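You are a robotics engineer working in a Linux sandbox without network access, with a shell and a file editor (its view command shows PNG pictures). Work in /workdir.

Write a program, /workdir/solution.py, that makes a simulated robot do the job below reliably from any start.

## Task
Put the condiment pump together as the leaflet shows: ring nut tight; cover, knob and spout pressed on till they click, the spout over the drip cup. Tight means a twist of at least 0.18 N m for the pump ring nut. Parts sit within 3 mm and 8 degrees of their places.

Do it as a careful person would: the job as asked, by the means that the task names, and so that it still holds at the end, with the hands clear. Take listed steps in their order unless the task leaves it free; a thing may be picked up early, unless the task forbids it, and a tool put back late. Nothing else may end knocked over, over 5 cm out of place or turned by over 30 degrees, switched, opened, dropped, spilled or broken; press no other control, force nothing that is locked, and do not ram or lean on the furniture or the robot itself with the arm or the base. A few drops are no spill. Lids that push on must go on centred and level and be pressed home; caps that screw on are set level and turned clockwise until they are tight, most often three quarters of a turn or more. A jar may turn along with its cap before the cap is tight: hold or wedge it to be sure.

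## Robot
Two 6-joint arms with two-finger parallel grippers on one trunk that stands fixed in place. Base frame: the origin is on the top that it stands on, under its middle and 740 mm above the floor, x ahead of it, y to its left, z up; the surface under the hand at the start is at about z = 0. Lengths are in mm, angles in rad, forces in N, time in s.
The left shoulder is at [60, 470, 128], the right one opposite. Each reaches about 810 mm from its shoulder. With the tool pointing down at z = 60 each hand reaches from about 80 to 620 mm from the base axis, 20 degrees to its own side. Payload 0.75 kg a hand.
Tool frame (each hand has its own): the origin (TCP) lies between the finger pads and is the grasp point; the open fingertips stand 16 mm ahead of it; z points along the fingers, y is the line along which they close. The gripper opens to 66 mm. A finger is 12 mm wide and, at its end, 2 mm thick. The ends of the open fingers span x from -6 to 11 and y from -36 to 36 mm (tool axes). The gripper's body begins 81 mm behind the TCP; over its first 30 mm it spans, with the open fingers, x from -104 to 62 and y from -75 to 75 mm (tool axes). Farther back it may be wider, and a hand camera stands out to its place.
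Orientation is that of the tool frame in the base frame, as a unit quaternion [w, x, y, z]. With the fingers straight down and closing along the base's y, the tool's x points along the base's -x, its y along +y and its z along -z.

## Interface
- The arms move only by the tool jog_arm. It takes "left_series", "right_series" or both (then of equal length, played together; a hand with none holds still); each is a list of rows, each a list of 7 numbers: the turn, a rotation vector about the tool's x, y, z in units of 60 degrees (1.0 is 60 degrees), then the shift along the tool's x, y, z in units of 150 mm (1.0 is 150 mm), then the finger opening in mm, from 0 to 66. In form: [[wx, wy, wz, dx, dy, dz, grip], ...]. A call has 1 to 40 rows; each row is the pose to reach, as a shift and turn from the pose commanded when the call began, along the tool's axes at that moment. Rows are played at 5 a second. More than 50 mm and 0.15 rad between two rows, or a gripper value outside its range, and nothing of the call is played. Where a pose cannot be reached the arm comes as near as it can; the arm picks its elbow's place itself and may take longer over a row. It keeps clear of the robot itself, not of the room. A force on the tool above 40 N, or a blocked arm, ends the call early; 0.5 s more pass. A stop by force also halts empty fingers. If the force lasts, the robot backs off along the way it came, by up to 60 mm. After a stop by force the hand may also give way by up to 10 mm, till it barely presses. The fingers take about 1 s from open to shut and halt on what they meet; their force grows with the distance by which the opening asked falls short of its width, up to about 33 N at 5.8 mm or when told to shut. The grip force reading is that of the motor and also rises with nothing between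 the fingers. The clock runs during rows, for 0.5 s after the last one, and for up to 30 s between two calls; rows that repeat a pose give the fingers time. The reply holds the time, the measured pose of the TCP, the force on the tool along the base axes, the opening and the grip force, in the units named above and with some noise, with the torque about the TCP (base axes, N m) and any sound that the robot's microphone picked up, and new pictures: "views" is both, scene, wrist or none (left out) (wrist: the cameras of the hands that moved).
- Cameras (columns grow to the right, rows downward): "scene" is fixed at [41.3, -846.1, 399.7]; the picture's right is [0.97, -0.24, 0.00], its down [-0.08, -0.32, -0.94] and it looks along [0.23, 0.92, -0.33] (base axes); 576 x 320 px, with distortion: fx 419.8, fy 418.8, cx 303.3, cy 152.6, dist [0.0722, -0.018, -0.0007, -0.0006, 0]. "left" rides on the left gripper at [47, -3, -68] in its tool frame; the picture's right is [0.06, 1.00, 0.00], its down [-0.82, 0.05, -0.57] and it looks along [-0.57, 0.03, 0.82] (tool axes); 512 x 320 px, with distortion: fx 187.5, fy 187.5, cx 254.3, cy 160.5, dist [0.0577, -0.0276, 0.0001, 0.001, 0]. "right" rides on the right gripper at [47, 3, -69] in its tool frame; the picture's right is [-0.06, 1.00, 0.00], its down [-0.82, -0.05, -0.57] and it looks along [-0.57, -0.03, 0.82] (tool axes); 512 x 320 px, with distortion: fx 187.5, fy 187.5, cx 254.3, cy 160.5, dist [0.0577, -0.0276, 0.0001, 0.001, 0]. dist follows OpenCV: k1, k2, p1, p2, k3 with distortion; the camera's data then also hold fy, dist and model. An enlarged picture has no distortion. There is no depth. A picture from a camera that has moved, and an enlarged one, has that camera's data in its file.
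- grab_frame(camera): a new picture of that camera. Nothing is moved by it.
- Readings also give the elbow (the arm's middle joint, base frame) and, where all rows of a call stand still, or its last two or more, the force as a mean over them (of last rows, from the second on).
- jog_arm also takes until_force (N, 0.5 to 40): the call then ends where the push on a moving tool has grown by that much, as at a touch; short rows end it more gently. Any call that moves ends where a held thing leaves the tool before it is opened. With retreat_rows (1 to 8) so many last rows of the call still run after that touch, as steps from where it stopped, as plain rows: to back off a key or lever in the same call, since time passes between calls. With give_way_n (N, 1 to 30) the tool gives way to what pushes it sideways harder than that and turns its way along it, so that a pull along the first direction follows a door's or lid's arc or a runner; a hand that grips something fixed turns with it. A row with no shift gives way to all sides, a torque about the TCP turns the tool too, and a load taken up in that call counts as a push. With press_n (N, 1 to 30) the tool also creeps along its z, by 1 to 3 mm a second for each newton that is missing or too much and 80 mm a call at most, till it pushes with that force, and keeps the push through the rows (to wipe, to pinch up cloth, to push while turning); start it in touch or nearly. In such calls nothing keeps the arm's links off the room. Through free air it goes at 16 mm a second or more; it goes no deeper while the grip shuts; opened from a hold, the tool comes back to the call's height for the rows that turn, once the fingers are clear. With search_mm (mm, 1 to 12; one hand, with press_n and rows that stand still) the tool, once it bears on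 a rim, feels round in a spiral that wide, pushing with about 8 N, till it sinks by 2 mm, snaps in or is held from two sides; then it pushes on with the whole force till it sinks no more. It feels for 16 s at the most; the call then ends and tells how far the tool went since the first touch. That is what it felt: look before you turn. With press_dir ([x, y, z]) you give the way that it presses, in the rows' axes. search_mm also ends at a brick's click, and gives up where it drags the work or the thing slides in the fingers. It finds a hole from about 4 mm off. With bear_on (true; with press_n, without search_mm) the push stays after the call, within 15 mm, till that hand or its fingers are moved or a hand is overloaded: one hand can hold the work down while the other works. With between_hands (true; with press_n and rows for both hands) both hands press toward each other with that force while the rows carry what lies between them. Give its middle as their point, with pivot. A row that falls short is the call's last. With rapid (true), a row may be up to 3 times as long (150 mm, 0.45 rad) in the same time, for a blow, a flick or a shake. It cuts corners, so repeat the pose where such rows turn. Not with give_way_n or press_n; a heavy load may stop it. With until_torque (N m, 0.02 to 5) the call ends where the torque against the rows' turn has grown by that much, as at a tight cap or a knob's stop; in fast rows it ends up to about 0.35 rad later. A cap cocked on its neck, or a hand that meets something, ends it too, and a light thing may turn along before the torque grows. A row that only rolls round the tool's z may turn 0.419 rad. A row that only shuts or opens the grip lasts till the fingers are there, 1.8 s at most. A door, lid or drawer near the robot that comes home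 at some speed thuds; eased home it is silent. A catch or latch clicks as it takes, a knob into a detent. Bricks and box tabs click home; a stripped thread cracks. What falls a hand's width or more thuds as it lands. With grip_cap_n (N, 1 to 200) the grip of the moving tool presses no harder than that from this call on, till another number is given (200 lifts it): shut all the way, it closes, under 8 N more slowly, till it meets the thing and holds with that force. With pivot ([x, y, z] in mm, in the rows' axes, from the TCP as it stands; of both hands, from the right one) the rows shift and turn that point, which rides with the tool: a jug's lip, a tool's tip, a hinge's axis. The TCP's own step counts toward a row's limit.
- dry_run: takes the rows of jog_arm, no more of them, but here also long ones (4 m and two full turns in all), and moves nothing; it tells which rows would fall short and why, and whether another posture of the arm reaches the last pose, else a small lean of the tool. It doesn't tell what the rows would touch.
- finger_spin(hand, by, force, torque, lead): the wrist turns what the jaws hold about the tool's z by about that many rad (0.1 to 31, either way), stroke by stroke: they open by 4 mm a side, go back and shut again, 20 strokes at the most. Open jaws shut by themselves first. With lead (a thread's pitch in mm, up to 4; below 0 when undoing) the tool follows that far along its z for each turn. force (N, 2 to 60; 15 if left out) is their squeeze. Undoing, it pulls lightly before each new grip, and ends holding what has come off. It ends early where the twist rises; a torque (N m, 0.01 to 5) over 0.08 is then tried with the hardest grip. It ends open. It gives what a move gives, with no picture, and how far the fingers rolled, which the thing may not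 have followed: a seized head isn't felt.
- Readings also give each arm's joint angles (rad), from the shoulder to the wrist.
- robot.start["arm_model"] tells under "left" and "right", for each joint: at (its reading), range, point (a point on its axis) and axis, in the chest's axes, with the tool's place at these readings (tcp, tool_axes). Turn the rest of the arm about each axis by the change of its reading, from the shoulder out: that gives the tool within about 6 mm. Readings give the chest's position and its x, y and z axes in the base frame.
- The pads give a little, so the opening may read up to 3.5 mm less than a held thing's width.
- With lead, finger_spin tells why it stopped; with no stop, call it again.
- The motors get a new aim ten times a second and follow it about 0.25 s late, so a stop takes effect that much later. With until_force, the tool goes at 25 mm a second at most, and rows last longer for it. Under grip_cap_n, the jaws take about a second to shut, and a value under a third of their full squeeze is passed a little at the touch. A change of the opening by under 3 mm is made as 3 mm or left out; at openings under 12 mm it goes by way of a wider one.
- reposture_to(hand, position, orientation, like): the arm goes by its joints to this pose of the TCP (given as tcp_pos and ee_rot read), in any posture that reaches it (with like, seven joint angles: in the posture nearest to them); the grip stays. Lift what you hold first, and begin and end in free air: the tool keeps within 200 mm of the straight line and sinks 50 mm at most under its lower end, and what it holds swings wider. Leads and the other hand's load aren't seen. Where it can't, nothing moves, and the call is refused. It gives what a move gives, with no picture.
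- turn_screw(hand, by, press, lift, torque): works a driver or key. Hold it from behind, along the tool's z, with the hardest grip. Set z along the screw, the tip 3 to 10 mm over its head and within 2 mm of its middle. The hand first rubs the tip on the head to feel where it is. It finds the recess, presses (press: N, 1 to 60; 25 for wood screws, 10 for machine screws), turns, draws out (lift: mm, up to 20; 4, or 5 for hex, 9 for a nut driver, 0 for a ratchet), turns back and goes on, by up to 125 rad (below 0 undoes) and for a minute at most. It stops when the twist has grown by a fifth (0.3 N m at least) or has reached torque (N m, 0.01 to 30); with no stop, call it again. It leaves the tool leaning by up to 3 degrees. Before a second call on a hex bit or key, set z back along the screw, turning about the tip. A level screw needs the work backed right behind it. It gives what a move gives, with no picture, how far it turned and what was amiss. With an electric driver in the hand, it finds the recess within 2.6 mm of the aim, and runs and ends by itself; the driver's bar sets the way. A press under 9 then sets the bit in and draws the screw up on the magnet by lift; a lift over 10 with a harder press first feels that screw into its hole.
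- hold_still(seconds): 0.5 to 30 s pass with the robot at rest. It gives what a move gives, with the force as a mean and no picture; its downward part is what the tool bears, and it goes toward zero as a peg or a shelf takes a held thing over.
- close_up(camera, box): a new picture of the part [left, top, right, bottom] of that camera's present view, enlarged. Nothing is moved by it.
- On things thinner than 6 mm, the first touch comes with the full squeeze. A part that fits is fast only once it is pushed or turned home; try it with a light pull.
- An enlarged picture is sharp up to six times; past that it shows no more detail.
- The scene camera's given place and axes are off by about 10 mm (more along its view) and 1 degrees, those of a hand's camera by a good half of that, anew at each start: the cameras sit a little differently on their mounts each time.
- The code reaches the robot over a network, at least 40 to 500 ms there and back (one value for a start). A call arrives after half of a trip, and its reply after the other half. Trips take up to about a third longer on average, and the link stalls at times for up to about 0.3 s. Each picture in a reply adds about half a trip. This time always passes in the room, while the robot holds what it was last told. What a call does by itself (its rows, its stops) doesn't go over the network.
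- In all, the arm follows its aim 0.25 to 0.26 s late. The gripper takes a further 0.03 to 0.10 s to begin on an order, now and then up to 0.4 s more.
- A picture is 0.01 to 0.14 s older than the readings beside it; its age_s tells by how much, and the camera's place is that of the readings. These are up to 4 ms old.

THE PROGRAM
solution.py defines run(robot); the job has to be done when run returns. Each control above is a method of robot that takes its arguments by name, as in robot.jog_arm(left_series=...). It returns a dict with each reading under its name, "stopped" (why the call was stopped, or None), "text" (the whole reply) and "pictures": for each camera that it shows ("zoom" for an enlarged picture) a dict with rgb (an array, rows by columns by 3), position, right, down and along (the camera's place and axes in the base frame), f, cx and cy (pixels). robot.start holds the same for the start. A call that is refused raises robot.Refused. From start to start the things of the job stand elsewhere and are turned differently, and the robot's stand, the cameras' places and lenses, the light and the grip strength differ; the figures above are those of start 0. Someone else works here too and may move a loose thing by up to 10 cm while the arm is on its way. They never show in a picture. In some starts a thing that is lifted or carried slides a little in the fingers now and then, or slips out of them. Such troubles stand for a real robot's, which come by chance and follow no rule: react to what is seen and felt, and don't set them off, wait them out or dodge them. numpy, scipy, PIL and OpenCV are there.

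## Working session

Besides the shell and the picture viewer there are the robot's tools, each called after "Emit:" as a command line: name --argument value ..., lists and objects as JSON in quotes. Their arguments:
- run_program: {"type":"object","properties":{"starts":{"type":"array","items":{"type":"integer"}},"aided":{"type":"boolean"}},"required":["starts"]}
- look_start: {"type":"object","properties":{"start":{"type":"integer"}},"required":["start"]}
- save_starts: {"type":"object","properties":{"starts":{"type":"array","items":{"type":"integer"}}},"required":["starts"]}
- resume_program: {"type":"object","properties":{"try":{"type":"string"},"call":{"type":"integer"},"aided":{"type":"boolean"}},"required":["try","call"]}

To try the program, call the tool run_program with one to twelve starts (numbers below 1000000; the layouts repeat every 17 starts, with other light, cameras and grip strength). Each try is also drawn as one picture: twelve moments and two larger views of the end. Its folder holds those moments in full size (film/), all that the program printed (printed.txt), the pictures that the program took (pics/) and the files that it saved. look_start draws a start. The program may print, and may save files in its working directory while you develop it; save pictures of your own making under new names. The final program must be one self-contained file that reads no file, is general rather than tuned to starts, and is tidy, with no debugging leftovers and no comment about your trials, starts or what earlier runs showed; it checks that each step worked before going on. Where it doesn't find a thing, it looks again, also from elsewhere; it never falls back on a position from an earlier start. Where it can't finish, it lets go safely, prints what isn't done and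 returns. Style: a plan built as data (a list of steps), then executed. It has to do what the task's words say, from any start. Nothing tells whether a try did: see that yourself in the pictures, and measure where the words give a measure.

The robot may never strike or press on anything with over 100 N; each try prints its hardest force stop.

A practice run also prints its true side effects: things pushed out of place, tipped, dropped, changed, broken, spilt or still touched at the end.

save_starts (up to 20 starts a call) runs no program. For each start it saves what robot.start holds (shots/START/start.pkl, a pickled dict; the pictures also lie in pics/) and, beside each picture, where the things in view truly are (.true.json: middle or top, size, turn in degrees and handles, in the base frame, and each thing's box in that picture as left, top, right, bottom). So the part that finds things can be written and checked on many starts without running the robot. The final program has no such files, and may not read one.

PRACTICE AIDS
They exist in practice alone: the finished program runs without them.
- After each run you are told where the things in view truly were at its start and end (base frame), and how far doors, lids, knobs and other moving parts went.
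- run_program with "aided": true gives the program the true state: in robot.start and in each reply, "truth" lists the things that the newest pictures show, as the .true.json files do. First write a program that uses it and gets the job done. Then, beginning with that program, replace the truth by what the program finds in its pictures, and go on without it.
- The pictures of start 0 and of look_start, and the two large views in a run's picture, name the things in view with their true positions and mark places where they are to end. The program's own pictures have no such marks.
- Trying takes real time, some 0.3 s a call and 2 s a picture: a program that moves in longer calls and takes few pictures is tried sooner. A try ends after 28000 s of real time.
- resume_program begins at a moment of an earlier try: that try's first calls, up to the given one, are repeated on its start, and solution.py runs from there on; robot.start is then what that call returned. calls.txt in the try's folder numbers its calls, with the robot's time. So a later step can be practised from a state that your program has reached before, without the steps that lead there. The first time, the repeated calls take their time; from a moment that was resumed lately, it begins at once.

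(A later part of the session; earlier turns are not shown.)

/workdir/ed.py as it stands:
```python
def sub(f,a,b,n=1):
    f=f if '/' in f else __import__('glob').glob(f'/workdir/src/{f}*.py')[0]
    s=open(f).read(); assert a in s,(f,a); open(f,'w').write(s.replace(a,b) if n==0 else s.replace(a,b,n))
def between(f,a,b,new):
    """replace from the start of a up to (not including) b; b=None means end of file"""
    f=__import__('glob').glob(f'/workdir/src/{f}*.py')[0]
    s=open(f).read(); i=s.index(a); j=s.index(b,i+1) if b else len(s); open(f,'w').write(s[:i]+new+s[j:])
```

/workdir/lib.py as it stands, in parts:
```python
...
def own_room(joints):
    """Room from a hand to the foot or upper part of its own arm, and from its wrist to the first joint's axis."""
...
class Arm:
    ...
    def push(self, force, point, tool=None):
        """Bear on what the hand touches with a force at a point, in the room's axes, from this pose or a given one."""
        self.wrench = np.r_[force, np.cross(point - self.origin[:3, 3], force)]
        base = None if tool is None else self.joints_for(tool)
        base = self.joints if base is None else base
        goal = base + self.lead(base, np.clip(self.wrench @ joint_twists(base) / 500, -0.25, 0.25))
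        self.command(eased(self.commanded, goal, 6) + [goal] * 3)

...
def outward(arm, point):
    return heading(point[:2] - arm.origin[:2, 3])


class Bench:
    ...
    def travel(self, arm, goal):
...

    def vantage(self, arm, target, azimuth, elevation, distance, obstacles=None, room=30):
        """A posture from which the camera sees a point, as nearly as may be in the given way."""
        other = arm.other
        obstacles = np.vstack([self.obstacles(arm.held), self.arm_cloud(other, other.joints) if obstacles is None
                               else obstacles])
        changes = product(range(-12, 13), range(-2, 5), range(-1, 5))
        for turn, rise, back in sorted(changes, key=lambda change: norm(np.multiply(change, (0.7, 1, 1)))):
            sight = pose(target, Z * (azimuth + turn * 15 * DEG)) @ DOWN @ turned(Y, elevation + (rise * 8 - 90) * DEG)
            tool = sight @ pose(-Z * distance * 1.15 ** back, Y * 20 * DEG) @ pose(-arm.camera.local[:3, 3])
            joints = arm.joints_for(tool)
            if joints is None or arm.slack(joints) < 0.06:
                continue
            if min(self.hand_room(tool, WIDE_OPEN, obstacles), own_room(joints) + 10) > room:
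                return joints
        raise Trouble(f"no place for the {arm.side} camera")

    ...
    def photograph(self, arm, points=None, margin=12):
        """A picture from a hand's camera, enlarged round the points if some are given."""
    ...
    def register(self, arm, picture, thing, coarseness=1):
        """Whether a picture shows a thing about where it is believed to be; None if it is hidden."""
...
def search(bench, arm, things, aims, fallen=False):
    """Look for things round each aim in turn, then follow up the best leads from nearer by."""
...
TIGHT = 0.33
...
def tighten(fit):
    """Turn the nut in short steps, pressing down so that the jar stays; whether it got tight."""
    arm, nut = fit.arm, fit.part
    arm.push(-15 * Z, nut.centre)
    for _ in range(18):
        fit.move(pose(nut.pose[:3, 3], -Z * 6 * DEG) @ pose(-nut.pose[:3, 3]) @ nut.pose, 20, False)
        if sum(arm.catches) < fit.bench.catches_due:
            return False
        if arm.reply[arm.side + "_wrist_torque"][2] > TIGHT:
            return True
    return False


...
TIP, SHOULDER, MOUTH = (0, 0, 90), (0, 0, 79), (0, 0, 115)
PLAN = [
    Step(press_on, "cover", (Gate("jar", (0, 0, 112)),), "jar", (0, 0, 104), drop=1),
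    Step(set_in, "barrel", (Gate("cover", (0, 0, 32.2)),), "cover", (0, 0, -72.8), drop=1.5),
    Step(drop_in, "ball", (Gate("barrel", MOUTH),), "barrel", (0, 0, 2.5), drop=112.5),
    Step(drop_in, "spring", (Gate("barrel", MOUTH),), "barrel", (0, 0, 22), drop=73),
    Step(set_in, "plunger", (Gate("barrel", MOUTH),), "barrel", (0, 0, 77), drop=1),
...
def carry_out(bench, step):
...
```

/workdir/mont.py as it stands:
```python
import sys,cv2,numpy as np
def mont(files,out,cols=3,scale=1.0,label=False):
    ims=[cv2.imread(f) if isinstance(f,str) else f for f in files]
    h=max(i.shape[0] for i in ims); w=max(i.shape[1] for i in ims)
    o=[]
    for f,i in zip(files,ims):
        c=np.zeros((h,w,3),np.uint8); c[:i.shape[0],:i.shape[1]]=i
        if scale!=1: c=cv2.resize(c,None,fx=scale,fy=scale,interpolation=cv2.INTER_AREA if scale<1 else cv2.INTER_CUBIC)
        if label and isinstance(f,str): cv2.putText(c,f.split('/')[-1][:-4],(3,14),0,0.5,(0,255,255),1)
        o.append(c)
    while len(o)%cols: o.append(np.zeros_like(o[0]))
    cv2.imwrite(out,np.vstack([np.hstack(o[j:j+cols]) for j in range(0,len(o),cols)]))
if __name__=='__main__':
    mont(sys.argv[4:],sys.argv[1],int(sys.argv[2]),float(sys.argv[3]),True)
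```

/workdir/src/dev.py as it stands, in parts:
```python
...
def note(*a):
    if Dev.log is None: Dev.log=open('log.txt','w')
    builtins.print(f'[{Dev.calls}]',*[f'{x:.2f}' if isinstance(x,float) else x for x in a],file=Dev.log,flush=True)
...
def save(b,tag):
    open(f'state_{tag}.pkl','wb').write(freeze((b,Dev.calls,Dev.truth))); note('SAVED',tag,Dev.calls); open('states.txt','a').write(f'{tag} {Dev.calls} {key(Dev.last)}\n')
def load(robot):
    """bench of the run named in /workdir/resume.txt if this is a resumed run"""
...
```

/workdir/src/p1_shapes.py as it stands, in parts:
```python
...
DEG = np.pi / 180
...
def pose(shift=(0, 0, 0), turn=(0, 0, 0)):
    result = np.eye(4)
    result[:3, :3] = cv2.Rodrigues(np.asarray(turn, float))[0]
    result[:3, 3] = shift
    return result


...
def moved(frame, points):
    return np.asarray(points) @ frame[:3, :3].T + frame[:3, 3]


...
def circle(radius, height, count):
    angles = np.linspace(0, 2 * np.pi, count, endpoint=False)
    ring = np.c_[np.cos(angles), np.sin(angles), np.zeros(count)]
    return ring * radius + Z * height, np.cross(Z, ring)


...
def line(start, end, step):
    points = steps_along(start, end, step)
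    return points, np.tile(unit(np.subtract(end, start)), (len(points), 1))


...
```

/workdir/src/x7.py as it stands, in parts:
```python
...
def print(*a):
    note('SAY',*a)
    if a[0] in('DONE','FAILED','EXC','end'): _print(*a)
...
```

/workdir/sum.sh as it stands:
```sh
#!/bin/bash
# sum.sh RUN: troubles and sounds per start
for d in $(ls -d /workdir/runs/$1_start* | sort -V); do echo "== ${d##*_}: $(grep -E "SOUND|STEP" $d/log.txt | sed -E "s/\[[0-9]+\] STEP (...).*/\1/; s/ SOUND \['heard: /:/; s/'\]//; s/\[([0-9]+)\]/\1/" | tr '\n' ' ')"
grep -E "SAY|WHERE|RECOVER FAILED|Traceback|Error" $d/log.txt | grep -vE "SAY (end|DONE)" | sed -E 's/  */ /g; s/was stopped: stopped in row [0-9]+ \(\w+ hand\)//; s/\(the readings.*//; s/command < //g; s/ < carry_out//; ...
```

Emit:
run_program --starts '[51,18,19,20,21,22,23,24,25,27,29,33]' --aided true

```text
start 51: the program ran to its end; ended at 1870 s after 891 calls; force stops 0; side effects: none; picture: runs/043_start51/film.png
truly, at the start (base frame, mm): pump jar middle [285.0, 31.0, 56.0], turned -115.0 degrees; pump barrel middle [390.0, 241.0, 62.0], turned -124.0 degrees; pump spring middle [372.0, 428.0, 32.0], turned 151.0 degrees; pump plunger middle [382.0, -220.0, 49.0], turned 90.0 degrees; portion collar middle [315.0, -286.0, 12.0], turned 153.0 degrees; drip cup middle [414.0, -305.0, 19.0], turned 70.0 degrees; pump cover middle [249.0, 284.0, 20.0], turned -107.0 degrees; pump ring nut middle [204.0, -225.0, 17.0], turned 57.0 degrees; pump knob middle [237.0, -356.0, 18.0], turned -2.0 degrees; pump spout middle [344.0, -369.0, 30.0], turned -110.0 degrees; green drying tray middle [327.0, -295.0, 8.0], turned -90.0 degrees; condiment pump leaflet middle [597.0, 10.0, 133.0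], turned -90.0 degrees; blue drying tray middle [327.0, 315.0, 15.0], turned -90.0 degrees
truly, at the end (base frame, mm): pump jar middle [285.0, 31.0, 56.0], turned -115.0 degrees; pump barrel middle [317.0, 17.0, 89.0], turned 137.0 degrees; valve ball middle [317.0, 17.0, 41.0], turned -59.0 degrees; pump spring middle [317.0, 16.0, 81.0], turned -143.0 degrees; pump plunger middle [317.0, 17.0, 153.0], turned 126.0 degrees; portion collar middle [317.0, 16.0, 159.0], turned 55.0 degrees; drip cup middle [226.0, 58.0, 27.0], turned 106.0 degrees; pump cover middle [317.0, 16.0, 120.0], turned -115.0 degrees; pump ring nut middle [317.0, 16.0, 139.0], turned -50.0 degrees; pump knob middle [317.0, 17.0, 202.0], turned -100.0 degrees; pump spout middle [253.0, 47.0, 145.0], turned -116.0 degrees; blue drying tray middle [327.0, 315.0, 15.0], turned -90.0 degrees; green drying tray middle [327.0, -295.0, 8.0], turned -90.0 degrees
DONE
end 891 1771

start 18: the program ran to its end; ended at 1837 s after 830 calls; force stops 0; side effects: none; picture: runs/043_start18/film.png
truly, at the start (base frame, mm): pump jar middle [339.0, -60.0, 56.0], turned -120.0 degrees; pump barrel middle [330.0, 333.0, 62.0], turned -90.0 degrees; pump spring middle [408.0, 247.0, 32.0], turned 83.0 degrees; pump plunger middle [382.0, -270.0, 49.0], turned 90.0 degrees; portion collar middle [279.0, -418.0, 12.0], turned -29.0 degrees; drip cup middle [429.0, -393.0, 19.0], turned 11.0 degrees; pump cover middle [221.0, 206.0, 20.0], turned -1.0 degrees; pump ring nut middle [274.0, -275.0, 17.0], turned 120.0 degrees; pump knob middle [184.0, -341.0, 18.0], turned 35.0 degrees; pump spout middle [399.0, -490.0, 15.0], turned -99.0 degrees; blue drying tray middle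 [327.0, 265.0, 15.0], turned -90.0 degrees; green drying tray middle [327.0, -345.0, 8.0], turned -90.0 degrees
truly, at the end (base frame, mm): pump jar middle [338.0, -61.0, 56.0], turned -120.0 degrees; pump barrel middle [368.0, -78.0, 89.0], turned -60.0 degrees; pump spring middle [368.0, -78.0, 81.0], turned 114.0 degrees; pump plunger middle [369.0, -78.0, 153.0], turned 118.0 degrees; portion collar middle [369.0, -77.0, 159.0], turned -75.0 degrees; drip cup middle [281.0, -28.0, 27.0], turned 101.0 degrees; pump cover middle [369.0, -78.0, 120.0], turned -120.0 degrees; pump ring nut middle [369.0, -78.0, 139.0], turned 21.0 degrees; pump knob middle [369.0, -78.0, 202.0], turned -55.0 degrees; pump spout middle [308.0, -43.0, 145.0], turned -121.0 degrees; green drying tray middle [327.0, -345.0, 8.0], turned -90.0 degrees; blue drying tray middle [327.0, 265.0, 15.0], turned -90.0 degrees
DONE
end 830 1649

start 19: the program ran to its end; ended at 1976 s after 883 calls; force stops 0; side effects: none; picture: runs/043_start19/film.png
truly, at the start (base frame, mm): pump jar middle [328.0, 14.0, 56.0], turned -99.0 degrees; pump barrel middle [433.0, 417.0, 62.0], turned 41.0 degrees; pump spring middle [392.0, 263.0, 32.0], turned 41.0 degrees; pump plunger middle [382.0, -220.0, 49.0], turned 90.0 degrees; portion collar middle [466.0, -213.0, 12.0], turned 138.0 degrees; drip cup middle [296.0, -271.0, 19.0], turned -40.0 degrees; pump cover middle [242.0, 282.0, 20.0], turned 65.0 degrees; pump ring nut middle [274.0, -184.0, 17.0], turned -128.0 degrees; pump knob middle [97.0, -270.0, 14.0], turned 50.0 degrees; pump spout middle [344.0, -369.0, 30.0], turned -110.0 degrees; green drying tray middle [327.0, -295.0, 8.0], turned -90.0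 degrees; condiment pump leaflet middle [597.0, 10.0, 133.0], turned -90.0 degrees; blue drying tray middle [327.0, 315.0, 15.0], turned -90.0 degrees
truly, at the end (base frame, mm): pump jar middle [328.0, 14.0, 56.0], turned -99.0 degrees; pump barrel middle [363.0, 8.0, 89.0], turned 3.0 degrees; valve ball middle [363.0, 8.0, 41.0], turned -154.0 degrees; pump spring middle [362.0, 9.0, 81.0], turned 23.0 degrees; pump plunger middle [363.0, 8.0, 153.0], turned 95.0 degrees; portion collar middle [362.0, 8.0, 159.0], turned -99.0 degrees; drip cup middle [264.0, 24.0, 27.0], turned 42.0 degrees; pump cover middle [362.0, 9.0, 120.0], turned -99.0 degrees; pump ring nut middle [362.0, 9.0, 139.0], turned 148.0 degrees; pump knob middle [363.0, 8.0, 202.0], turned -35.0 degrees; pump spout middle [293.0, 20.0, 145.0], turned -98.0 degrees; blue drying tray middle [327.0, 315.0, 15.0], turned -90.0 degrees; green drying tray middle [327.0, -294.0, 8.0], turned -90.0 degrees
DONE
end 883 1716

start 20: the program ran to its end; ended at 1811 s after 882 calls; force stops 0; side effects: none; picture: runs/043_start20/film.png
truly, at the start (base frame, mm): pump jar middle [360.0, -45.0, 56.0], turned -94.0 degrees; pump barrel middle [320.0, 426.0, 62.0], turned -69.0 degrees; valve ball middle [197.0, 382.0, 11.0], turned 169.0 degrees; pump spring middle [448.0, 299.0, 32.0], turned 1.0 degrees; pump plunger middle [382.0, -220.0, 49.0], turned 90.0 degrees; portion collar middle [441.0, -329.0, 12.0], turned -97.0 degrees; drip cup middle [447.0, -249.0, 19.0], turned -143.0 degrees; pump cover middle [272.0, 265.0, 20.0], turned -55.0 degrees; pump ring nut middle [201.0, -201.0, 17.0], turned -54.0 degrees; pump knob middle [76.0, -294.0, 14.0], turned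 113.0 degrees; pump spout middle [344.0, -369.0, 30.0], turned -110.0 degrees; condiment pump leaflet middle [597.0, 10.0, 133.0], turned -90.0 degrees; green drying tray middle [327.0, -295.0, 8.0], turned -90.0 degrees; blue drying tray middle [327.0, 315.0, 15.0], turned -90.0 degrees
truly, at the end (base frame, mm): pump jar middle [360.0, -47.0, 56.0], turned -94.0 degrees; pump barrel middle [394.0, -50.0, 89.0], turned 180.0 degrees; valve ball middle [394.0, -50.0, 41.0], turned -76.0 degrees; pump spring middle [394.0, -49.0, 81.0], turned -110.0 degrees; pump plunger middle [395.0, -49.0, 153.0], turned 113.0 degrees; portion collar middle [394.0, -49.0, 159.0], turned -145.0 degrees; drip cup middle [295.0, -43.0, 27.0], turned -28.0 degrees; pump cover middle [395.0, -49.0, 120.0], turned -94.0 degrees; pump ring nut middle [395.0, -49.0, 139.0], turned -160.0 degrees; pump knob middle [395.0, -49.0, 202.0], turned 19.0 degrees; pump spout middle [324.0, -44.0, 145.0], turned -94.0 degrees; green drying tray middle [327.0, -295.0, 8.0], turned -90.0 degrees; blue drying tray middle [327.0, 315.0, 15.0], turned -90.0 degrees
DONE
end 882 1621

start 21: the program ran to its end; ended at 1970 s after 944 calls; force stops 0; side effects: none; picture: runs/043_start21/film.png
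truly, at the start (base frame, mm): pump jar middle [337.0, -45.0, 56.0], turned -79.0 degrees; pump barrel middle [451.0, 316.0, 62.0], turned 5.0 degrees; pump spring middle [287.0, 435.0, 32.0], turned 30.0 degrees; pump plunger middle [382.0, -220.0, 49.0], turned 90.0 degrees; portion collar middle [294.0, -261.0, 12.0], turned -153.0 degrees; drip cup middle [447.0, -402.0, 19.0], turned -31.0 degrees; pump cover middle [219.0, 290.0, 20.0], turned -90.0 degrees; pump ring nut middle [240.0, -196.0, 17.0], turned -48.0 degrees; pump knob middle [207.0, -327.0, 18.0], turned -2.0 degrees; pump spout middle [344.0, -369.0, 30.0], turned -110.0 degrees; condiment pump leaflet middle [597.0, 10.0, 133.0], turned -90.0 degrees; green drying tray middle [327.0, -295.0, 8.0], turned -90.0 degrees; blue drying tray middle [327.0, 315.0, 15.0], turned -90.0 degrees
truly, at the end (base frame, mm): pump jar middle [336.0, -46.0, 56.0], turned -79.0 degrees; pump barrel middle [370.0, -40.0, 89.0], turned -15.0 degrees; valve ball middle [370.0, -40.0, 41.0], turned -10.0 degrees; pump spring middle [370.0, -40.0, 81.0], turned 109.0 degrees; pump plunger middle [371.0, -39.0, 153.0], turned 117.0 degrees; portion collar middle [370.0, -40.0, 159.0], turned 98.0 degrees; drip cup middle [272.0, -57.0, 27.0], turned -35.0 degrees; pump cover middle [371.0, -39.0, 120.0], turned -80.0 degrees; pump ring nut middle [371.0, -39.0, 139.0], turned -108.0 degrees; pump knob middle [371.0, -39.0, 202.0], turned -125.0 degrees; pump spout middle [301.0, -52.0, 145.0], turned -80.0 degrees; blue drying tray middle [327.0, 315.0, 15.0], turned -90.0 degrees; green drying tray middle [327.0, -294.0, 8.0], turned -90.0 degrees
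DONE
end 944 1719

start 22: the program ran to its end; ended at 2124 s after 972 calls; force stops 0; side effects: none; picture: runs/043_start22/film.png
truly, at the start (base frame, mm): pump jar middle [355.0, 7.0, 56.0], turned -120.0 degrees; pump barrel middle [446.0, 312.0, 62.0], turned -113.0 degrees; valve ball middle [234.0, 441.0, 11.0], turned -104.0 degrees; pump spring middle [293.0, 418.0, 32.0], turned -149.0 degrees; pump plunger middle [382.0, -220.0, 49.0], turned 90.0 degrees; portion collar middle [437.0, -346.0, 12.0], turned -148.0 degrees; drip cup middle [333.0, -295.0, 19.0], turned 140.0 degrees; pump cover middle [262.0, 263.0, 20.0], turned 20.0 degrees; pump ring nut middle [270.0, -202.0, 17.0], turned 75.0 degrees; pump knob middle [218.0, -278.0, 18.0], turned 76.0 degrees; pump spout middle [344.0, -369.0, 30.0], turned -110.0 degrees; green drying tray middle [327.0, -295.0, 8.0], turned -90.0 degrees; condiment pump leaflet middle [597.0, 10.0, 133.0], turned -90.0 degrees; blue drying tray middle [327.0, 315.0, 15.0], turned -90.0 degrees
truly, at the end (base frame, mm): pump jar middle [355.0, 6.0, 56.0], turned -121.0 degrees; pump barrel middle [386.0, -11.0, 89.0], turned -168.0 degrees; valve ball middle [386.0, -11.0, 41.0], turned -104.0 degrees; pump spring middle [385.0, -11.0, 81.0], turned -53.0 degrees; pump plunger middle [385.0, -11.0, 153.0], turned 147.0 degrees; portion collar middle [385.0, -11.0, 159.0], turned 157.0 degrees; drip cup middle [300.0, 39.0, 27.0], turned -61.0 degrees; pump cover middle [385.0, -12.0, 120.0], turned -121.0 degrees; pump ring nut middle [385.0, -12.0, 139.0], turned -151.0 degrees; pump knob middle [385.0, -11.0, 202.0], turned -70.0 degrees; pump spout middle [325.0, 26.0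, 145.0], turned -123.0 degrees; blue drying tray middle [327.0, 315.0, 15.0], turned -90.0 degrees; green drying tray middle [327.0, -295.0, 8.0], turned -90.0 degrees
DONE
end 972 1822

start 23: the program ran to its end; ended at 1815 s after 863 calls; force stops 0; side effects: none; picture: runs/043_start23/film.png
truly, at the start (base frame, mm): pump jar middle [339.0, 11.0, 56.0], turned -58.0 degrees; pump barrel middle [352.0, 331.0, 62.0], turned 121.0 degrees; valve ball middle [267.0, 443.0, 11.0], turned 54.0 degrees; pump spring middle [353.0, 278.0, 32.0], turned -39.0 degrees; pump plunger middle [382.0, -220.0, 49.0], turned 90.0 degrees; portion collar middle [312.0, -220.0, 12.0], turned 90.0 degrees; drip cup middle [309.0, -278.0, 19.0], turned 44.0 degrees; pump cover middle [223.0, 270.0, 20.0], turned 118.0 degrees; pump ring nut middle [237.0, -220.0, 17.0], turned -90.0 degrees; pump spout middle [344.0, -369.0, 30.0], turned -110.0 degrees; condiment pump leaflet middle [597.0, 10.0, 133.0], turned -90.0 degrees; green drying tray middle [327.0, -295.0, 8.0], turned -90.0 degrees; blue drying tray middle [327.0, 315.0, 15.0], turned -90.0 degrees
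truly, at the end (base frame, mm): pump jar middle [339.0, 11.0, 56.0], turned -58.0 degrees; pump barrel middle [369.0, 29.0, 89.0], turned 45.0 degrees; valve ball middle [369.0, 29.0, 41.0], turned 166.0 degrees; pump plunger middle [370.0, 29.0, 153.0], turned 91.0 degrees; portion collar middle [369.0, 29.0, 159.0], turned -44.0 degrees; drip cup middle [285.0, -23.0, 27.0], turned -29.0 degrees; pump cover middle [369.0, 29.0, 120.0], turned -58.0 degrees; pump ring nut middle [369.0, 29.0, 139.0], turned 114.0 degrees; pump knob middle [370.0, 29.0, 202.0], turned -39.0 degrees; pump spout middle [309.0, -8.0, 145.0], turned -58.0 degrees; blue drying tray middle [327.0, 315.0, 15.0], turned -90.0 degrees; green drying tray middle [327.0, -295.0, 8.0], turned -90.0 degrees
DONE
end 863 1657

start 24: the program ran to its end; ended at 1695 s after 833 calls; force stops 0; side effects: none; picture: runs/043_start24/film.png
truly, at the start (base frame, mm): pump jar middle [288.0, 84.0, 56.0], turned -72.0 degrees; pump barrel middle [456.0, 284.0, 62.0], turned -141.0 degrees; valve ball middle [229.0, 471.0, 11.0], turned 104.0 degrees; pump spring middle [452.0, 410.0, 32.0], turned 173.0 degrees; pump plunger middle [353.0, -170.0, 49.0], turned 84.0 degrees; portion collar middle [377.0, -307.0, 12.0], turned 130.0 degrees; drip cup middle [309.0, -222.0, 19.0], turned -22.0 degrees; pump cover middle [272.0, 315.0, 20.0], turned -55.0 degrees; pump ring nut middle [209.0, -156.0, 17.0], turned -96.0 degrees; pump knob middle [192.0, -274.0, 18.0], turned 16.0 degrees; pump spout middle [303.0, -388.0, 14.0], turned -120.0 degrees; condiment pump leaflet middle [597.0, 60.0, 133.0], turned -90.0 degrees; green drying tray middle [291.0, -239.0, 8.0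], turned -96.0 degrees; blue drying tray middle [327.0, 365.0, 15.0], turned -90.0 degrees
truly, at the end (base frame, mm): pump jar middle [288.0, 84.0, 56.0], turned -72.0 degrees; pump barrel middle [321.0, 95.0, 89.0], turned -179.0 degrees; valve ball middle [321.0, 95.0, 41.0], turned 151.0 degrees; pump spring middle [320.0, 95.0, 81.0], turned -143.0 degrees; pump plunger middle [322.0, 95.0, 153.0], turned 57.0 degrees; portion collar middle [321.0, 95.0, 159.0], turned 102.0 degrees; drip cup middle [226.0, 64.0, 27.0], turned -95.0 degrees; pump cover middle [322.0, 95.0, 120.0], turned -73.0 degrees; pump ring nut middle [322.0, 95.0, 139.0], turned 162.0 degrees; pump knob middle [322.0, 95.0, 202.0], turned -25.0 degrees; pump spout middle [254.0, 74.0, 145.0], turned -75.0 degrees; blue drying tray middle [327.0, 365.0, 15.0], turned -90.0 degrees; green drying tray middle [291.0, -239.0, 8.0], turned -96.0 degrees
DONE
end 833 1731

start 25: the program ran to its end; ended at 1770 s after 858 calls; force stops 0; side effects: none; picture: runs/043_start25/film.png
truly, at the start (base frame, mm): pump jar middle [296.0, 6.0, 56.0], turned -74.0 degrees; pump barrel middle [318.0, 424.0, 62.0], turned -139.0 degrees; valve ball middle [236.0, 429.0, 11.0], turned -74.0 degrees; pump spring middle [430.0, 318.0, 32.0], turned -50.0 degrees; pump plunger middle [382.0, -220.0, 49.0], turned 90.0 degrees; portion collar middle [312.0, -220.0, 12.0], turned 90.0 degrees; drip cup middle [360.0, -280.0, 19.0], turned 48.0 degrees; pump cover middle [237.0, 270.0, 20.0], turned -27.0 degrees; pump ring nut middle [247.0, -242.0, 17.0], turned -91.0 degrees; pump knob middle [181.0, -337.0, 18.0], turned 21.0 degrees; pump spout middle [391.0, -432.0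, 15.0], turned -146.0 degrees; condiment pump leaflet middle [597.0, 10.0, 133.0], turned -90.0 degrees; green drying tray middle [327.0, -295.0, 8.0], turned -90.0 degrees; blue drying tray middle [327.0, 315.0, 15.0], turned -90.0 degrees
truly, at the end (base frame, mm): pump jar middle [296.0, 7.0, 56.0], turned -74.0 degrees; pump barrel middle [331.0, 17.0, 89.0], turned 130.0 degrees; valve ball middle [331.0, 17.0, 41.0], turned 2.0 degrees; pump spring middle [330.0, 16.0, 81.0], turned -16.0 degrees; pump plunger middle [330.0, 16.0, 153.0], turned 120.0 degrees; portion collar middle [330.0, 16.0, 159.0], turned -29.0 degrees; drip cup middle [234.0, -10.0, 27.0], turned -43.0 degrees; pump cover middle [330.0, 16.0, 120.0], turned -74.0 degrees; pump ring nut middle [330.0, 16.0, 139.0], turned 143.0 degrees; pump knob middle [330.0, 16.0, 202.0], turned -83.0 degrees; pump spout middle [262.0, -3.0, 145.0], turned -75.0 degrees; blue drying tray middle [327.0, 315.0, 15.0], turned -90.0 degrees; green drying tray middle [327.0, -295.0, 8.0], turned -90.0 degrees
DONE
end 858 1656

start 27: the program ran to its end; ended at 2216 s after 967 calls; force stops 0; side effects: none; picture: runs/043_start27/film.png
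truly, at the start (base frame, mm): pump jar middle [367.0, 6.0, 56.0], turned -78.0 degrees; pump barrel middle [417.0, 416.0, 62.0], turned 34.0 degrees; valve ball middle [175.0, 177.0, 19.0], turned -142.0 degrees; pump spring middle [462.0, 363.0, 32.0], turned -99.0 degrees; pump plunger middle [382.0, -220.0, 49.0], turned 90.0 degrees; portion collar middle [290.0, -391.0, 12.0], turned -46.0 degrees; drip cup middle [322.0, -305.0, 19.0], turned 90.0 degrees; pump cover middle [272.0, 265.0, 20.0], turned -55.0 degrees; pump ring nut middle [74.0, -182.0, 13.0], turned 127.0 degrees; pump knob middle [180.0, -341.0, 18.0], turned -117.0 degrees; pump spout middle [384.0, -455.0, 9.0], turned 54.0 degrees; green drying tray middle [327.0, -295.0, 8.0], turned -90.0 degrees; condiment pump leaflet middle [597.0, 10.0, 133.0], turned -90.0 degrees; blue drying tray middle [327.0, 315.0, 15.0], turned -90.0 degrees
truly, at the end (base frame, mm): pump jar middle [367.0, 6.0, 56.0], turned -78.0 degrees; pump barrel middle [402.0, 14.0, 89.0], turned -45.0 degrees; pump spring middle [402.0, 14.0, 81.0], turned 179.0 degrees; pump plunger middle [402.0, 14.0, 153.0], turned 71.0 degrees; portion collar middle [401.0, 14.0, 159.0], turned -153.0 degrees; drip cup middle [304.0, -8.0, 27.0], turned -3.0 degrees; pump cover middle [401.0, 14.0, 120.0], turned -77.0 degrees; pump ring nut middle [401.0, 14.0, 139.0], turned 33.0 degrees; pump knob middle [402.0, 14.0, 202.0], turned 106.0 degrees; pump spout middle [332.0, -2.0, 145.0], turned -78.0 degrees; green drying tray middle [327.0, -295.0, 8.0], turned -90.0 degrees; blue drying tray middle [327.0, 315.0, 15.0], turned -90.0 degrees
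DONE
end 967 1925

start 29: the program ran to its end; ended at 1810 s after 888 calls; force stops 0; side effects: none; picture: runs/043_start29/film.png
truly, at the start (base frame, mm): pump jar middle [336.0, 46.0, 56.0], turned -109.0 degrees; pump barrel middle [430.0, 425.0, 62.0], turned 170.0 degrees; pump spring middle [444.0, 288.0, 32.0], turned 96.0 degrees; pump plunger middle [382.0, -170.0, 49.0], turned 90.0 degrees; portion collar middle [421.0, -325.0, 12.0], turned 138.0 degrees; drip cup middle [448.0, -164.0, 19.0], turned -67.0 degrees; pump cover middle [272.0, 315.0, 20.0], turned -55.0 degrees; pump ring nut middle [237.0, -170.0, 17.0], turned -90.0 degrees; pump knob middle [199.0, -236.0, 18.0], turned -4.0 degrees; pump spout middle [346.0, -320.0, 32.0], turned -110.0 degrees; condiment pump leaflet middle [597.0, 60.0, 133.0], turned -90.0 degrees; green drying tray middle [327.0, -245.0, 8.0], turned -90.0 degrees; blue drying tray middle [327.0, 365.0, 15.0], turned -90.0 degrees
truly, at the end (base frame, mm): pump jar middle [336.0, 46.0, 56.0], turned -109.0 degrees; pump barrel middle [369.0, 34.0, 89.0], turned 92.0 degrees; pump spring middle [369.0, 35.0, 81.0], turned 86.0 degrees; pump plunger middle [370.0, 34.0, 153.0], turned 83.0 degrees; portion collar middle [369.0, 34.0, 159.0], turned 80.0 degrees; drip cup middle [275.0, 67.0, 27.0], turned 36.0 degrees; pump cover middle [369.0, 34.0, 120.0], turned -109.0 degrees; pump ring nut middle [369.0, 34.0, 139.0], turned 138.0 degrees; pump knob middle [370.0, 34.0, 202.0], turned -98.0 degrees; pump spout middle [302.0, 57.0, 145.0], turned -109.0 degrees; blue drying tray middle [327.0, 365.0, 15.0], turned -90.0 degrees; green drying tray middle [327.0, -245.0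, 8.0], turned -90.0 degrees
DONE
end 888 1717

start 33: the program ran to its end; ended at 1916 s after 882 calls; force stops 0; side effects: none; picture: runs/043_start33/film.png
truly, at the start (base frame, mm): pump jar middle [295.0, 45.0, 56.0], turned -118.0 degrees; pump barrel middle [409.0, 297.0, 62.0], turned -150.0 degrees; pump spring middle [476.0, 396.0, 32.0], turned 45.0 degrees; pump plunger middle [382.0, -220.0, 49.0], turned 90.0 degrees; portion collar middle [359.0, -320.0, 12.0], turned -154.0 degrees; drip cup middle [454.0, -218.0, 19.0], turned 38.0 degrees; pump cover middle [272.0, 265.0, 20.0], turned -55.0 degrees; pump ring nut middle [251.0, -280.0, 17.0], turned 148.0 degrees; pump knob middle [237.0, -355.0, 18.0], turned 162.0 degrees; pump spout middle [344.0, -369.0, 30.0], turned -110.0 degrees; green drying tray middle [327.0, -295.0, 8.0], turned -90.0 degrees; condiment pump leaflet middle [597.0, 10.0, 133.0], turned -90.0 degrees; blue drying tray middle [327.0, 315.0, 15.0], turned -90.0 degrees
truly, at the end (base frame, mm): pump jar middle [295.0, 45.0, 56.0], turned -118.0 degrees; pump barrel middle [326.0, 28.0, 89.0], turned 122.0 degrees; valve ball middle [326.0, 28.0, 41.0], turned -7.0 degrees; pump spring middle [325.0, 29.0, 81.0], turned 117.0 degrees; pump plunger middle [326.0, 29.0, 153.0], turned -163.0 degrees; portion collar middle [326.0, 29.0, 159.0], turned 119.0 degrees; drip cup middle [237.0, 75.0, 27.0], turned -170.0 degrees; pump cover middle [326.0, 28.0, 120.0], turned -118.0 degrees; pump ring nut middle [326.0, 28.0, 139.0], turned -35.0 degrees; pump knob middle [326.0, 29.0, 202.0], turned 119.0 degrees; pump spout middle [264.0, 62.0, 145.0], turned -120.0 degrees; blue drying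 tray middle [327.0, 315.0, 15.0], turned -90.0 degrees; green drying tray middle [327.0, -295.0, 8.0], turned -90.0 degrees
DONE
end 882 1760
```

```bash
cd /workdir; rm -rf src_bak3; cp -r src src_bak3; ./sum.sh 043; for d in runs/043_*; do awk '/STEP knob/{f=1} /STEP cup/{f=0} f' $d/log.txt | grep -E "push|SOUND" | sed 's/  */ /g; s/\[ /[/g; s/ \]/]/g' | grep -A1 SOUND | grep -v SOUND| cut -c1-140; done
```

```text
== start18: cov 192:snap bar bal 289:thud spr plu nut tig col kno 681:snap cup spo 818:snap 
[397] SAY nut: the nut has moved
    @ approach < seize < pick_up < fetch < bring < set_in
== start19: cov 213:snap bar bal 311:thud spr plu nut tig col kno 744:snap cup spo 872:snap 
== start20: cov 202:snap bar bal 309:thud spr plu nut tig col kno 749:snap cup spo 872:snap 
== start21: cov 244:snap bar bal spr plu nut tig col kno 806:snap cup spo 933:snap 
== start22: cov 232:snap bar bal 337:thud spr plu nut tig col kno 817:snap cup spo 961:snap 
== start23: cov 216:snap bar bal spr plu nut tig col kno 735:snap cup spo 853:snap 
== start24: cov 213:snap bar bal 309:thud spr plu nut tig col kno 711:snap cup spo 822:snap 
== start25: cov 185:snap bar bal 287:thud spr plu nut tig col kno 719:snap cup spo 847:snap 
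[410] SAY nut: the nut has moved
    @ approach < seize < pick_up < fetch < bring < set_in
== start27: cov 233:snap bar bal 333:thud spr plu nut tig col kno 808:snap cup spo 956:snap 
== start29: cov 204:snap bar bal spr plu nut tig col kno 729:snap cup spo 876:snap 
== start33: cov 198:snap bar bal 294:thud spr plu nut tig col kno 688:snap cup spo 870:snap 
== start51: cov 185:snap bar bal spr plu nut tig col kno 683:snap cup spo 879:snap 
[262] SAY ball: the left arm fell short
    @ follow < follow < line < approach < seize < pick_up < fetch < bring < drop_in
[681] push r [-0. -0. -16.] tcp [377.45 -84.7 214.08] F [4.4 3.5 20.44] T [0.04 0.41 0.14] lag [-1. 39. 32. -19. -4. -3.]
[744] push r [-0. -0. -20.] tcp [364.07 5.06 214.35] F [-2.48 -3.41 18.16] T [0.48 0.04 -0.03] lag [-2. 49. 43. -14. 2. -6.]
[749] push r [-0. -0. -20.] tcp [390.18 -55.91 215.31] F [5.93 6.2 24.51] T [-0.1 0.19 0.09] lag [-4. 46. 40. -29. 10. -0.]
[806] push r [-0. -0. -20.] tcp [371.79 -46.8 214.54] F [-1.88 -1.21 15.49] T [0.49 -0.04 -0.11] lag [2. 45. 36. -21. 10. 3.]
[817] push r [-0. -0. -16.] tcp [390.15 -14.38 214.74] F [3.75 4.21 19.16] T [0.03 0.2 0.07] lag [0. 44. 37. -20. 3. -1.]
[735] push r [-0. -0. -16.] tcp [368.85 21.4 213.47] F [1.16 1.01 18.48] T [0.09 0.26 0.09] lag [-4. 49. 32. -16. 13. -9.]
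[711] push r [-0. -0. -20.] tcp [323.94 95.27 218.4] F [-3.77 -7.02 17.78] T [0.4 0.11 -0.13] lag [3. 55. 41. -15. 16. -9.]
[719] push r [-0. -0. -20.] tcp [333.86 10.76 214.05] F [-0.25 -0.77 19.99] T [0.29 0.25 0.04] lag [1. 50. 37. -18. 6. -3.]
[808] push r [-0. -0. -16.] tcp [402.53 8.34 213.66] F [0.66 0.22 17.13] T [0.38 -0.17 -0.09] lag [0. 42. 36. -17. 6. -3.]
[729] push r [-0. -0. -16.] tcp [372.65 33.31 217.47] F [1.64 3.6 19.23] T [-0.11 0.08 0.03] lag [-4. 48. 35. -11. 8. -4.]
[688] push r [-0. -0. -24.] tcp [323.78 21.53 217.71] F [3.58 7.59 22.84] T [-0.01 -0.01 0.07] lag [-4. 57. 48. -16. 22. 4.]
[683] push r [-0. -0. -16.] tcp [315.18 13.67 214.62] F [3.67 4.29 18.38] T [0.16 0.14 0.05] lag [0. 42. 34. -10. 8. -2.]
```

```bash
cd /workdir; for d in runs/043_*; do echo -n "${d##*_} $(grep SWING $d/log.txt | tail -1 | cut -d' ' -f3-4): "; awk '/STEP tight/{f=1} /STEP collar/{f=0} f' $d/log.txt | awk '/push . \[ *-0. +-0. +-15/{printf "| "; g=1; next} /grip/{g=0} g&&/ line /{printf "%s ", $NF}' | rev | cut -c1-110 | rev; done; awk '/STEP tight/{f=1} /STEP collar/{f=0} f' runs/043_start27/log.txt | grep -v match | tail -22 | sed 's/  */ /g; s/\[ /[/g; s/ \]/]/g' | cut -c1-140
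```

```text
start18 right 0.00: start19 left 18.00: start20 right 12.00: start21 right 12.00: start22 right 24.00: start23 left 12.00: start24 left 0.00: start25 left 6.00: start27 left 24.00: start29 left 12.00: start33 left 0.00: start51 left 0.00: [660] line l to [401.9 16.6 150.6] err [-0.32 0.24 -1.22] rot [-0.26 0.06 -0.01] F [3.5 -5.6 1.4] gap 62.90 Tz 0.06
[661] grip l 0.00 -> 48.90 8.70
[668] push l [0. 0. 0.] tcp [404.2 19.13 149.79] F [-4.4 4.16 -1.17] T [-0.26 -0.06 0.06] lag [-1. 7. 16. 1. -4. 1.]
[669] grip l 63.50 -> 63.70 0.00
[676] REL cover,nut,plunger nut [1.01 0.08 -0.45 0.23 0.02 -0.] [126.0, 151.0] 0 age 0
[677] line l to [401.9 16.5 149.5] err [0.49 -0.22 -1.74] rot [-0.1 -0.28 0.07] F [1.7 -2.5 0.5] gap 63.70 Tz 0.06
[678] grip l 0.00 -> 48.30 32.80
[679] push l [-0. -0. -15.] tcp [402.11 16.43 147.77] F [3.58 -6.16 17.35] T [0.27 -0.09 0.07] lag [-2. 46. 32. -13. 3. -4.]
[680] line l to [402.1 16.6 147.8] err [-0.11 0. 0.06] rot [0.35 -0.11 0.47] F [4.4 -5.5 14.6] gap 48.30 Tz 0.07
[681] line l to [402. 16.8 147.8] err [-0.16 0.21 -0.21] rot [0.33 -0.3 0.48] F [4.3 -6.2 14.4] gap 48.30 Tz 0.00
[682] line l to [401.9 17.1 147.6] err [-0.21 0.02 0.03] rot [0.29 -0.48 0.5] F [0.6 1.1 10.3] gap 48.30 Tz -0.12
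[683] line l to [401.7 17.3 147.7] err [-0.14 0.05 -0.14] rot [0.24 -0.47 0.44] F [4.4 -4.9 12.1] gap 48.30 Tz -0.06
[684] line l to [401.7 17.6 147.5] err [-0.25 0.07 -0.08] rot [-0.01 -0.4 -0.07] F [3.6 -4. 14.] gap 48.30 Tz 0.05
[685] line l to [401.5 17.8 147.4] err [-0.09 -0.01 -0.13] rot [-0. -0.48 0.14] F [0. 0.3 11.4] gap 48.30 Tz -0.03
[686] line l to [401.6 18. 147.3] err [-0.19 0.02 -0.07] rot [-0.08 -0.41 -0.15] F [3.4 -4.1 16.5] gap 48.30 Tz 0.10
[687] line l to [401.6 18.2 147.2] err [-0.09 0.05 -0.2] rot [-0.22 -0.28 -0.91] F [1.9 -5.5 14.7] gap 48.30 Tz 0.34
[688] push l [0. 0. 0.] tcp [401.58 18.4 147.14] F [2.16 -1.86 -0.02] T [-0.23 0.13 -0.07] lag [-2. 6. 18. 6. -8. 0.]
[689] grip l 63.50 -> 63.20 0.00
[690] line l to [396.8 23.3 160.5] err [-0.42 -1.04 -0.98] rot [-0.04 -0.11 0.08] F [5.7 -8.4 2.1] gap 63.20 Tz 0.02
[691] line l to [386.3 31.6 186.2] err [0.03 1.73 -0.74] rot [0.07 -0.28 0.31] F [2.4 -3.6 0.7] gap 63.20 Tz -0.01
[693] REL cover,nut,plunger nut [0.5 -0.25 -0.67 0.2 -0.13 -0.] [126.0, 151.0] 0 age 0
[693] SAVED tight 693bash: rev: command not found
bash: rev: command not found
bash: rev: command not found
bash: rev: command not found
bash: rev: command not found
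bash: rev: command not found
bash: rev: command not found
bash: rev: command not found
bash: rev: command not found
bash: rev: command not found
bash: rev: command not found
bash: rev: command not found
bash: rev: command not found
bash: rev: command not found
bash: rev: command not found
bash: rev: command not found
bash: rev: command not found
bash: rev: command not found
bash: rev: command not found
bash: rev: command not found
bash: rev: command not found
bash: rev: command not found
bash: rev: command not found
bash: rev: command not found
```

```bash
cd /workdir; cat > tq2.py <<'E'
import sys,glob,re
for d in sorted(glob.glob(f'runs/{sys.argv[1]}_*')):
    on=False;g=False;out=[];sw=''
    for l in open(d+'/log.txt'):
        if 'STEP' in l: on='tight' in l
        if not on: continue
        if 'SWING' in l: sw=l.split()[2][0]+l.split()[3][:-3]
        if re.search(r'push . \[ *-0. +-0. +-15',l): g=True; out.append('|'); continue
        if ' grip ' in l: g=False
        if g and ' line ' in l: out.append(str(round(float(l.split()[-1])*100))); rot=re.search(r'rot \[(.*?)\]',l)[1].split()[2]; out[-1]+=f'({float(rot):.1f})'
    print(d.split('start')[1],sw,out.count('|'),len(out),' '.join(out[-7:]))
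E
python tq2.py 043
```

```text
18 r0 1 8 4(-0.4) 1(-0.4) 9(-0.4) -2(-0.3) 9(-0.5) 18(-1.3) 41(-2.6)
19 l18 1 10 -11(0.3) -9(-0.2) 3(-0.2) 0(0.0) 16(-0.1) 32(-1.4) 64(-2.7)
20 r12 1 5 | -1(-0.3) 23(-0.9) 33(-2.4) 45(-3.2)
21 r12 1 6 | -1(0.1) 3(0.4) -3(-0.7) 33(-2.0) 37(-2.8)
22 r24 1 3 | 2(-0.5) 41(-1.8)
23 l12 1 6 | 6(-0.1) 2(-0.0) 0(-0.2) 17(-0.9) 39(-2.0)
24 l0 1 3 | 19(-1.5) 36(-2.5)
25 l6 1 3 | 23(-1.2) 41(-2.7)
27 l24 1 9 0(0.5) -12(0.5) -6(0.4) 5(-0.1) -3(0.1) 10(-0.1) 34(-0.9)
29 l12 1 2 | 41(-2.1)
33 l0 1 12 8(-0.1) -2(-0.1) 3(0.1) 7(-0.1) 6(-0.2) 11(-0.9) 36(-2.1)
51 l0 1 6 | 3(-0.2) 4(-0.3) 6(-0.7) 23(-1.8) 45(-3.1)
```

```bash
cd /workdir; cat build.py | head -30; grep -n "barrel\|\"spring\|\"ball" src/p1_shapes.py | cut -c1-220; cat > e.py <<'E'
from ed import *
sub('p4','def vantage(self, arm, target, azimuth, elevation, distance, obstacles=None, room=30):','def vantage(self, arm, target, azimuth, elevation, distance, obstacles=None, rises=range(-2, 5)):')
sub('p4','product(range(-12, 13), range(-2, 5), range(-1, 5))','product(range(-12, 13), rises, range(-1, 5))')
sub('p4','own_room(joints) + 10) > room:','own_room(joints) + 10) > 30:')
sub('p8','''    arm.push(-15 * Z, nut.centre)
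    for _ in range(18):''','''    arm.push(-15 * Z, nut.centre)
    twists = [0]
    for _ in range(18):''')
sub('p8','''        if arm.reply[arm.side + "_wrist_torque"][2] > TIGHT:
            return True''','''        twists.append(arm.reply[arm.side + "_wrist_torque"][2])
        if np.mean(twists[-2:]) > TIGHT:
            print(f"nut: tight at {twists[-1]:.2f} N m")
            return True''')
E
python e.py; grep -n "vantage(" src/p*.py | cut -c1-170; cat > src/x10.py <<'E'
def peer(b,tag):
    mouth=moved(b.things['barrel'].pose,MOUTH); arm=b.arms[0]
    b.travel(arm,b.vantage(arm,mouth,outward(arm,mouth)+np.pi,90*DEG,130,rises=[0]))
    for i in range(2):
        pic=b.photograph(arm,circle(16,0,12)[0]+mouth,4); b.register(arm,pic,b.things['barrel'])
        note('EYE',moved(inv(b.things['barrel'].pose),arm.camera.pose[:3,3]))
        cv2.imwrite(f'peer_{tag}{i}.png',np.clip(pic.rgb,0,255).astype(np.uint8)[...,::-1])
        arm.line(pose((mouth-arm.camera.pose[:3,3])*(1,1,0))@arm.tool.pose)
    save(b,'peer_'+tag)
@guarded
def run(robot):
    b,tag=load(robot)
    peer(b,'empty'); carry_out(b,PLAN[2]); peer(b,'ball'); carry_out(b,PLAN[3]); peer(b,'spring')
E
python build.py x10; grep SAVED runs/043_start23/log.txt | head -4; echo "043_start23 barrel" > resume.txt
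```

```text
import glob,sys
src=''.join(open(f).read() for f in sorted(glob.glob('/workdir/src/p[0-9]*.py')))
open('/workdir/lib.py','w').write(src)
if len(sys.argv)>1 and sys.argv[1]=='final': open('/workdir/solution.py','w').write(src)
elif len(sys.argv)>1: open('/workdir/solution.py','w').write(src+'\n\n'+open('/workdir/src/dev.py').read()+'\n'+open(f'/workdir/src/{sys.argv[1]}.py').read()*(sys.argv[1]!='dev'))
312:    "barrel": [Lathe([(0, 0), (13.5, 0), (14.4, 1), (14.4, 105), (18.5, 105), (18.5, 115), (12.1, 115),
314:    "ball": [Sphere(7)],
315:    "spring": [ring(8.05, 9.65, 1.5, 54.2)],
src/p4_bench.py:160:    def vantage(self, arm, target, azimuth, elevation, distance, obstacles=None, rises=range(-2, 5)):
src/p4_bench.py:177:        self.travel(arm, self.vantage(arm, point, outward(arm, point) + turn * DEG, elevation * DEG, distance))
src/p5_search.py:20:        bench.travel(arm, bench.vantage(arm, aim, attempt * 0.3, 70 * DEG, 380))
src/p5_search.py:49:        bench.travel(arm, bench.vantage(arm, aim, sign * azimuth * DEG, elevation * DEG, distance))
src/p7_fit.py:112:        bench.travel(watcher, bench.vantage(watcher, self.mouth + 5 * Z, outward(watcher, self.mouth), 25 * DEG, 220,
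[135] SAVED survey 135
[222] SAVED cover 222
[273] SAVED barrel 273
[318] SAVED ball 318
```

Emit:
resume_program --try "043_start23" --call 273 --aided true

```text
start 23: the program ran to its end; ended at 759 s after 121 calls; force stops 0; side effects: none; picture: runs/044_start23/film.png
truly, at the start (base frame, mm): pump jar middle [339.0, 11.0, 56.0], turned -58.0 degrees; pump barrel middle [352.0, 331.0, 62.0], turned 121.0 degrees; valve ball middle [267.0, 443.0, 11.0], turned 54.0 degrees; pump spring middle [353.0, 278.0, 32.0], turned -39.0 degrees; pump plunger middle [382.0, -220.0, 49.0], turned 90.0 degrees; portion collar middle [312.0, -220.0, 12.0], turned 90.0 degrees; drip cup middle [309.0, -278.0, 19.0], turned 44.0 degrees; pump cover middle [223.0, 270.0, 20.0], turned 118.0 degrees; pump ring nut middle [237.0, -220.0, 17.0], turned -90.0 degrees; pump spout middle [344.0, -369.0, 30.0], turned -110.0 degrees; condiment pump leaflet middle [597.0, 10.0, 133.0], turned -90.0 degrees; green drying tray middle [327.0, -295.0, 8.0], turned -90.0 degrees; blue drying tray middle [327.0, 315.0, 15.0], turned -90.0 degrees
truly, at the end (base frame, mm): pump jar middle [339.0, 11.0, 56.0], turned -58.0 degrees; pump barrel middle [369.0, 29.0, 89.0], turned 47.0 degrees; valve ball middle [369.0, 29.0, 41.0], turned -178.0 degrees; pump spring middle [369.0, 29.0, 81.0], turned -128.0 degrees; pump plunger middle [382.0, -220.0, 49.0], turned 90.0 degrees; portion collar middle [312.0, -220.0, 12.0], turned 90.0 degrees; drip cup middle [309.0, -278.0, 19.0], turned 44.0 degrees; pump cover middle [369.0, 29.0, 120.0], turned -58.0 degrees; pump ring nut middle [237.0, -220.0, 17.0], turned -90.0 degrees; pump spout middle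 [344.0, -369.0, 30.0], turned -110.0 degrees; condiment pump leaflet middle [597.0, 10.0, 133.0], turned -90.0 degrees; green drying tray middle [327.0, -295.0, 8.0], turned -90.0 degrees; blue drying tray middle [327.0, 315.0, 15.0], turned -90.0 degrees
end 394 319
```

```bash
cd /workdir; grep -E "EYE|Trace|Error" runs/044_start23/log.txt; ls runs/044_start23/*.png; rm -f v/a.png; python -c "
import mont
d='runs/044_start23/'
mont.mont([d+f'peer_{t}{i}.png' for i in (0,1) for t in ('empty','ball','spring')],'v/a.png',3)"
```

```text
[276] EYE [ -0.14   0.97 265.14]
[278] EYE [ -0.34  -1.25 264.71]
[331] EYE [  0.02  -1.11 264.62]
[333] EYE [ -0.2   -1.54 265.14]
[391] EYE [  0.24  -1.29 266.54]
[393] EYE [ -0.43  -0.38 265.43]
runs/044_start23/film.png
runs/044_start23/peer_ball0.png
runs/044_start23/peer_ball1.png
runs/044_start23/peer_empty0.png
runs/044_start23/peer_empty1.png
runs/044_start23/peer_spring0.png
runs/044_start23/peer_spring1.png
```

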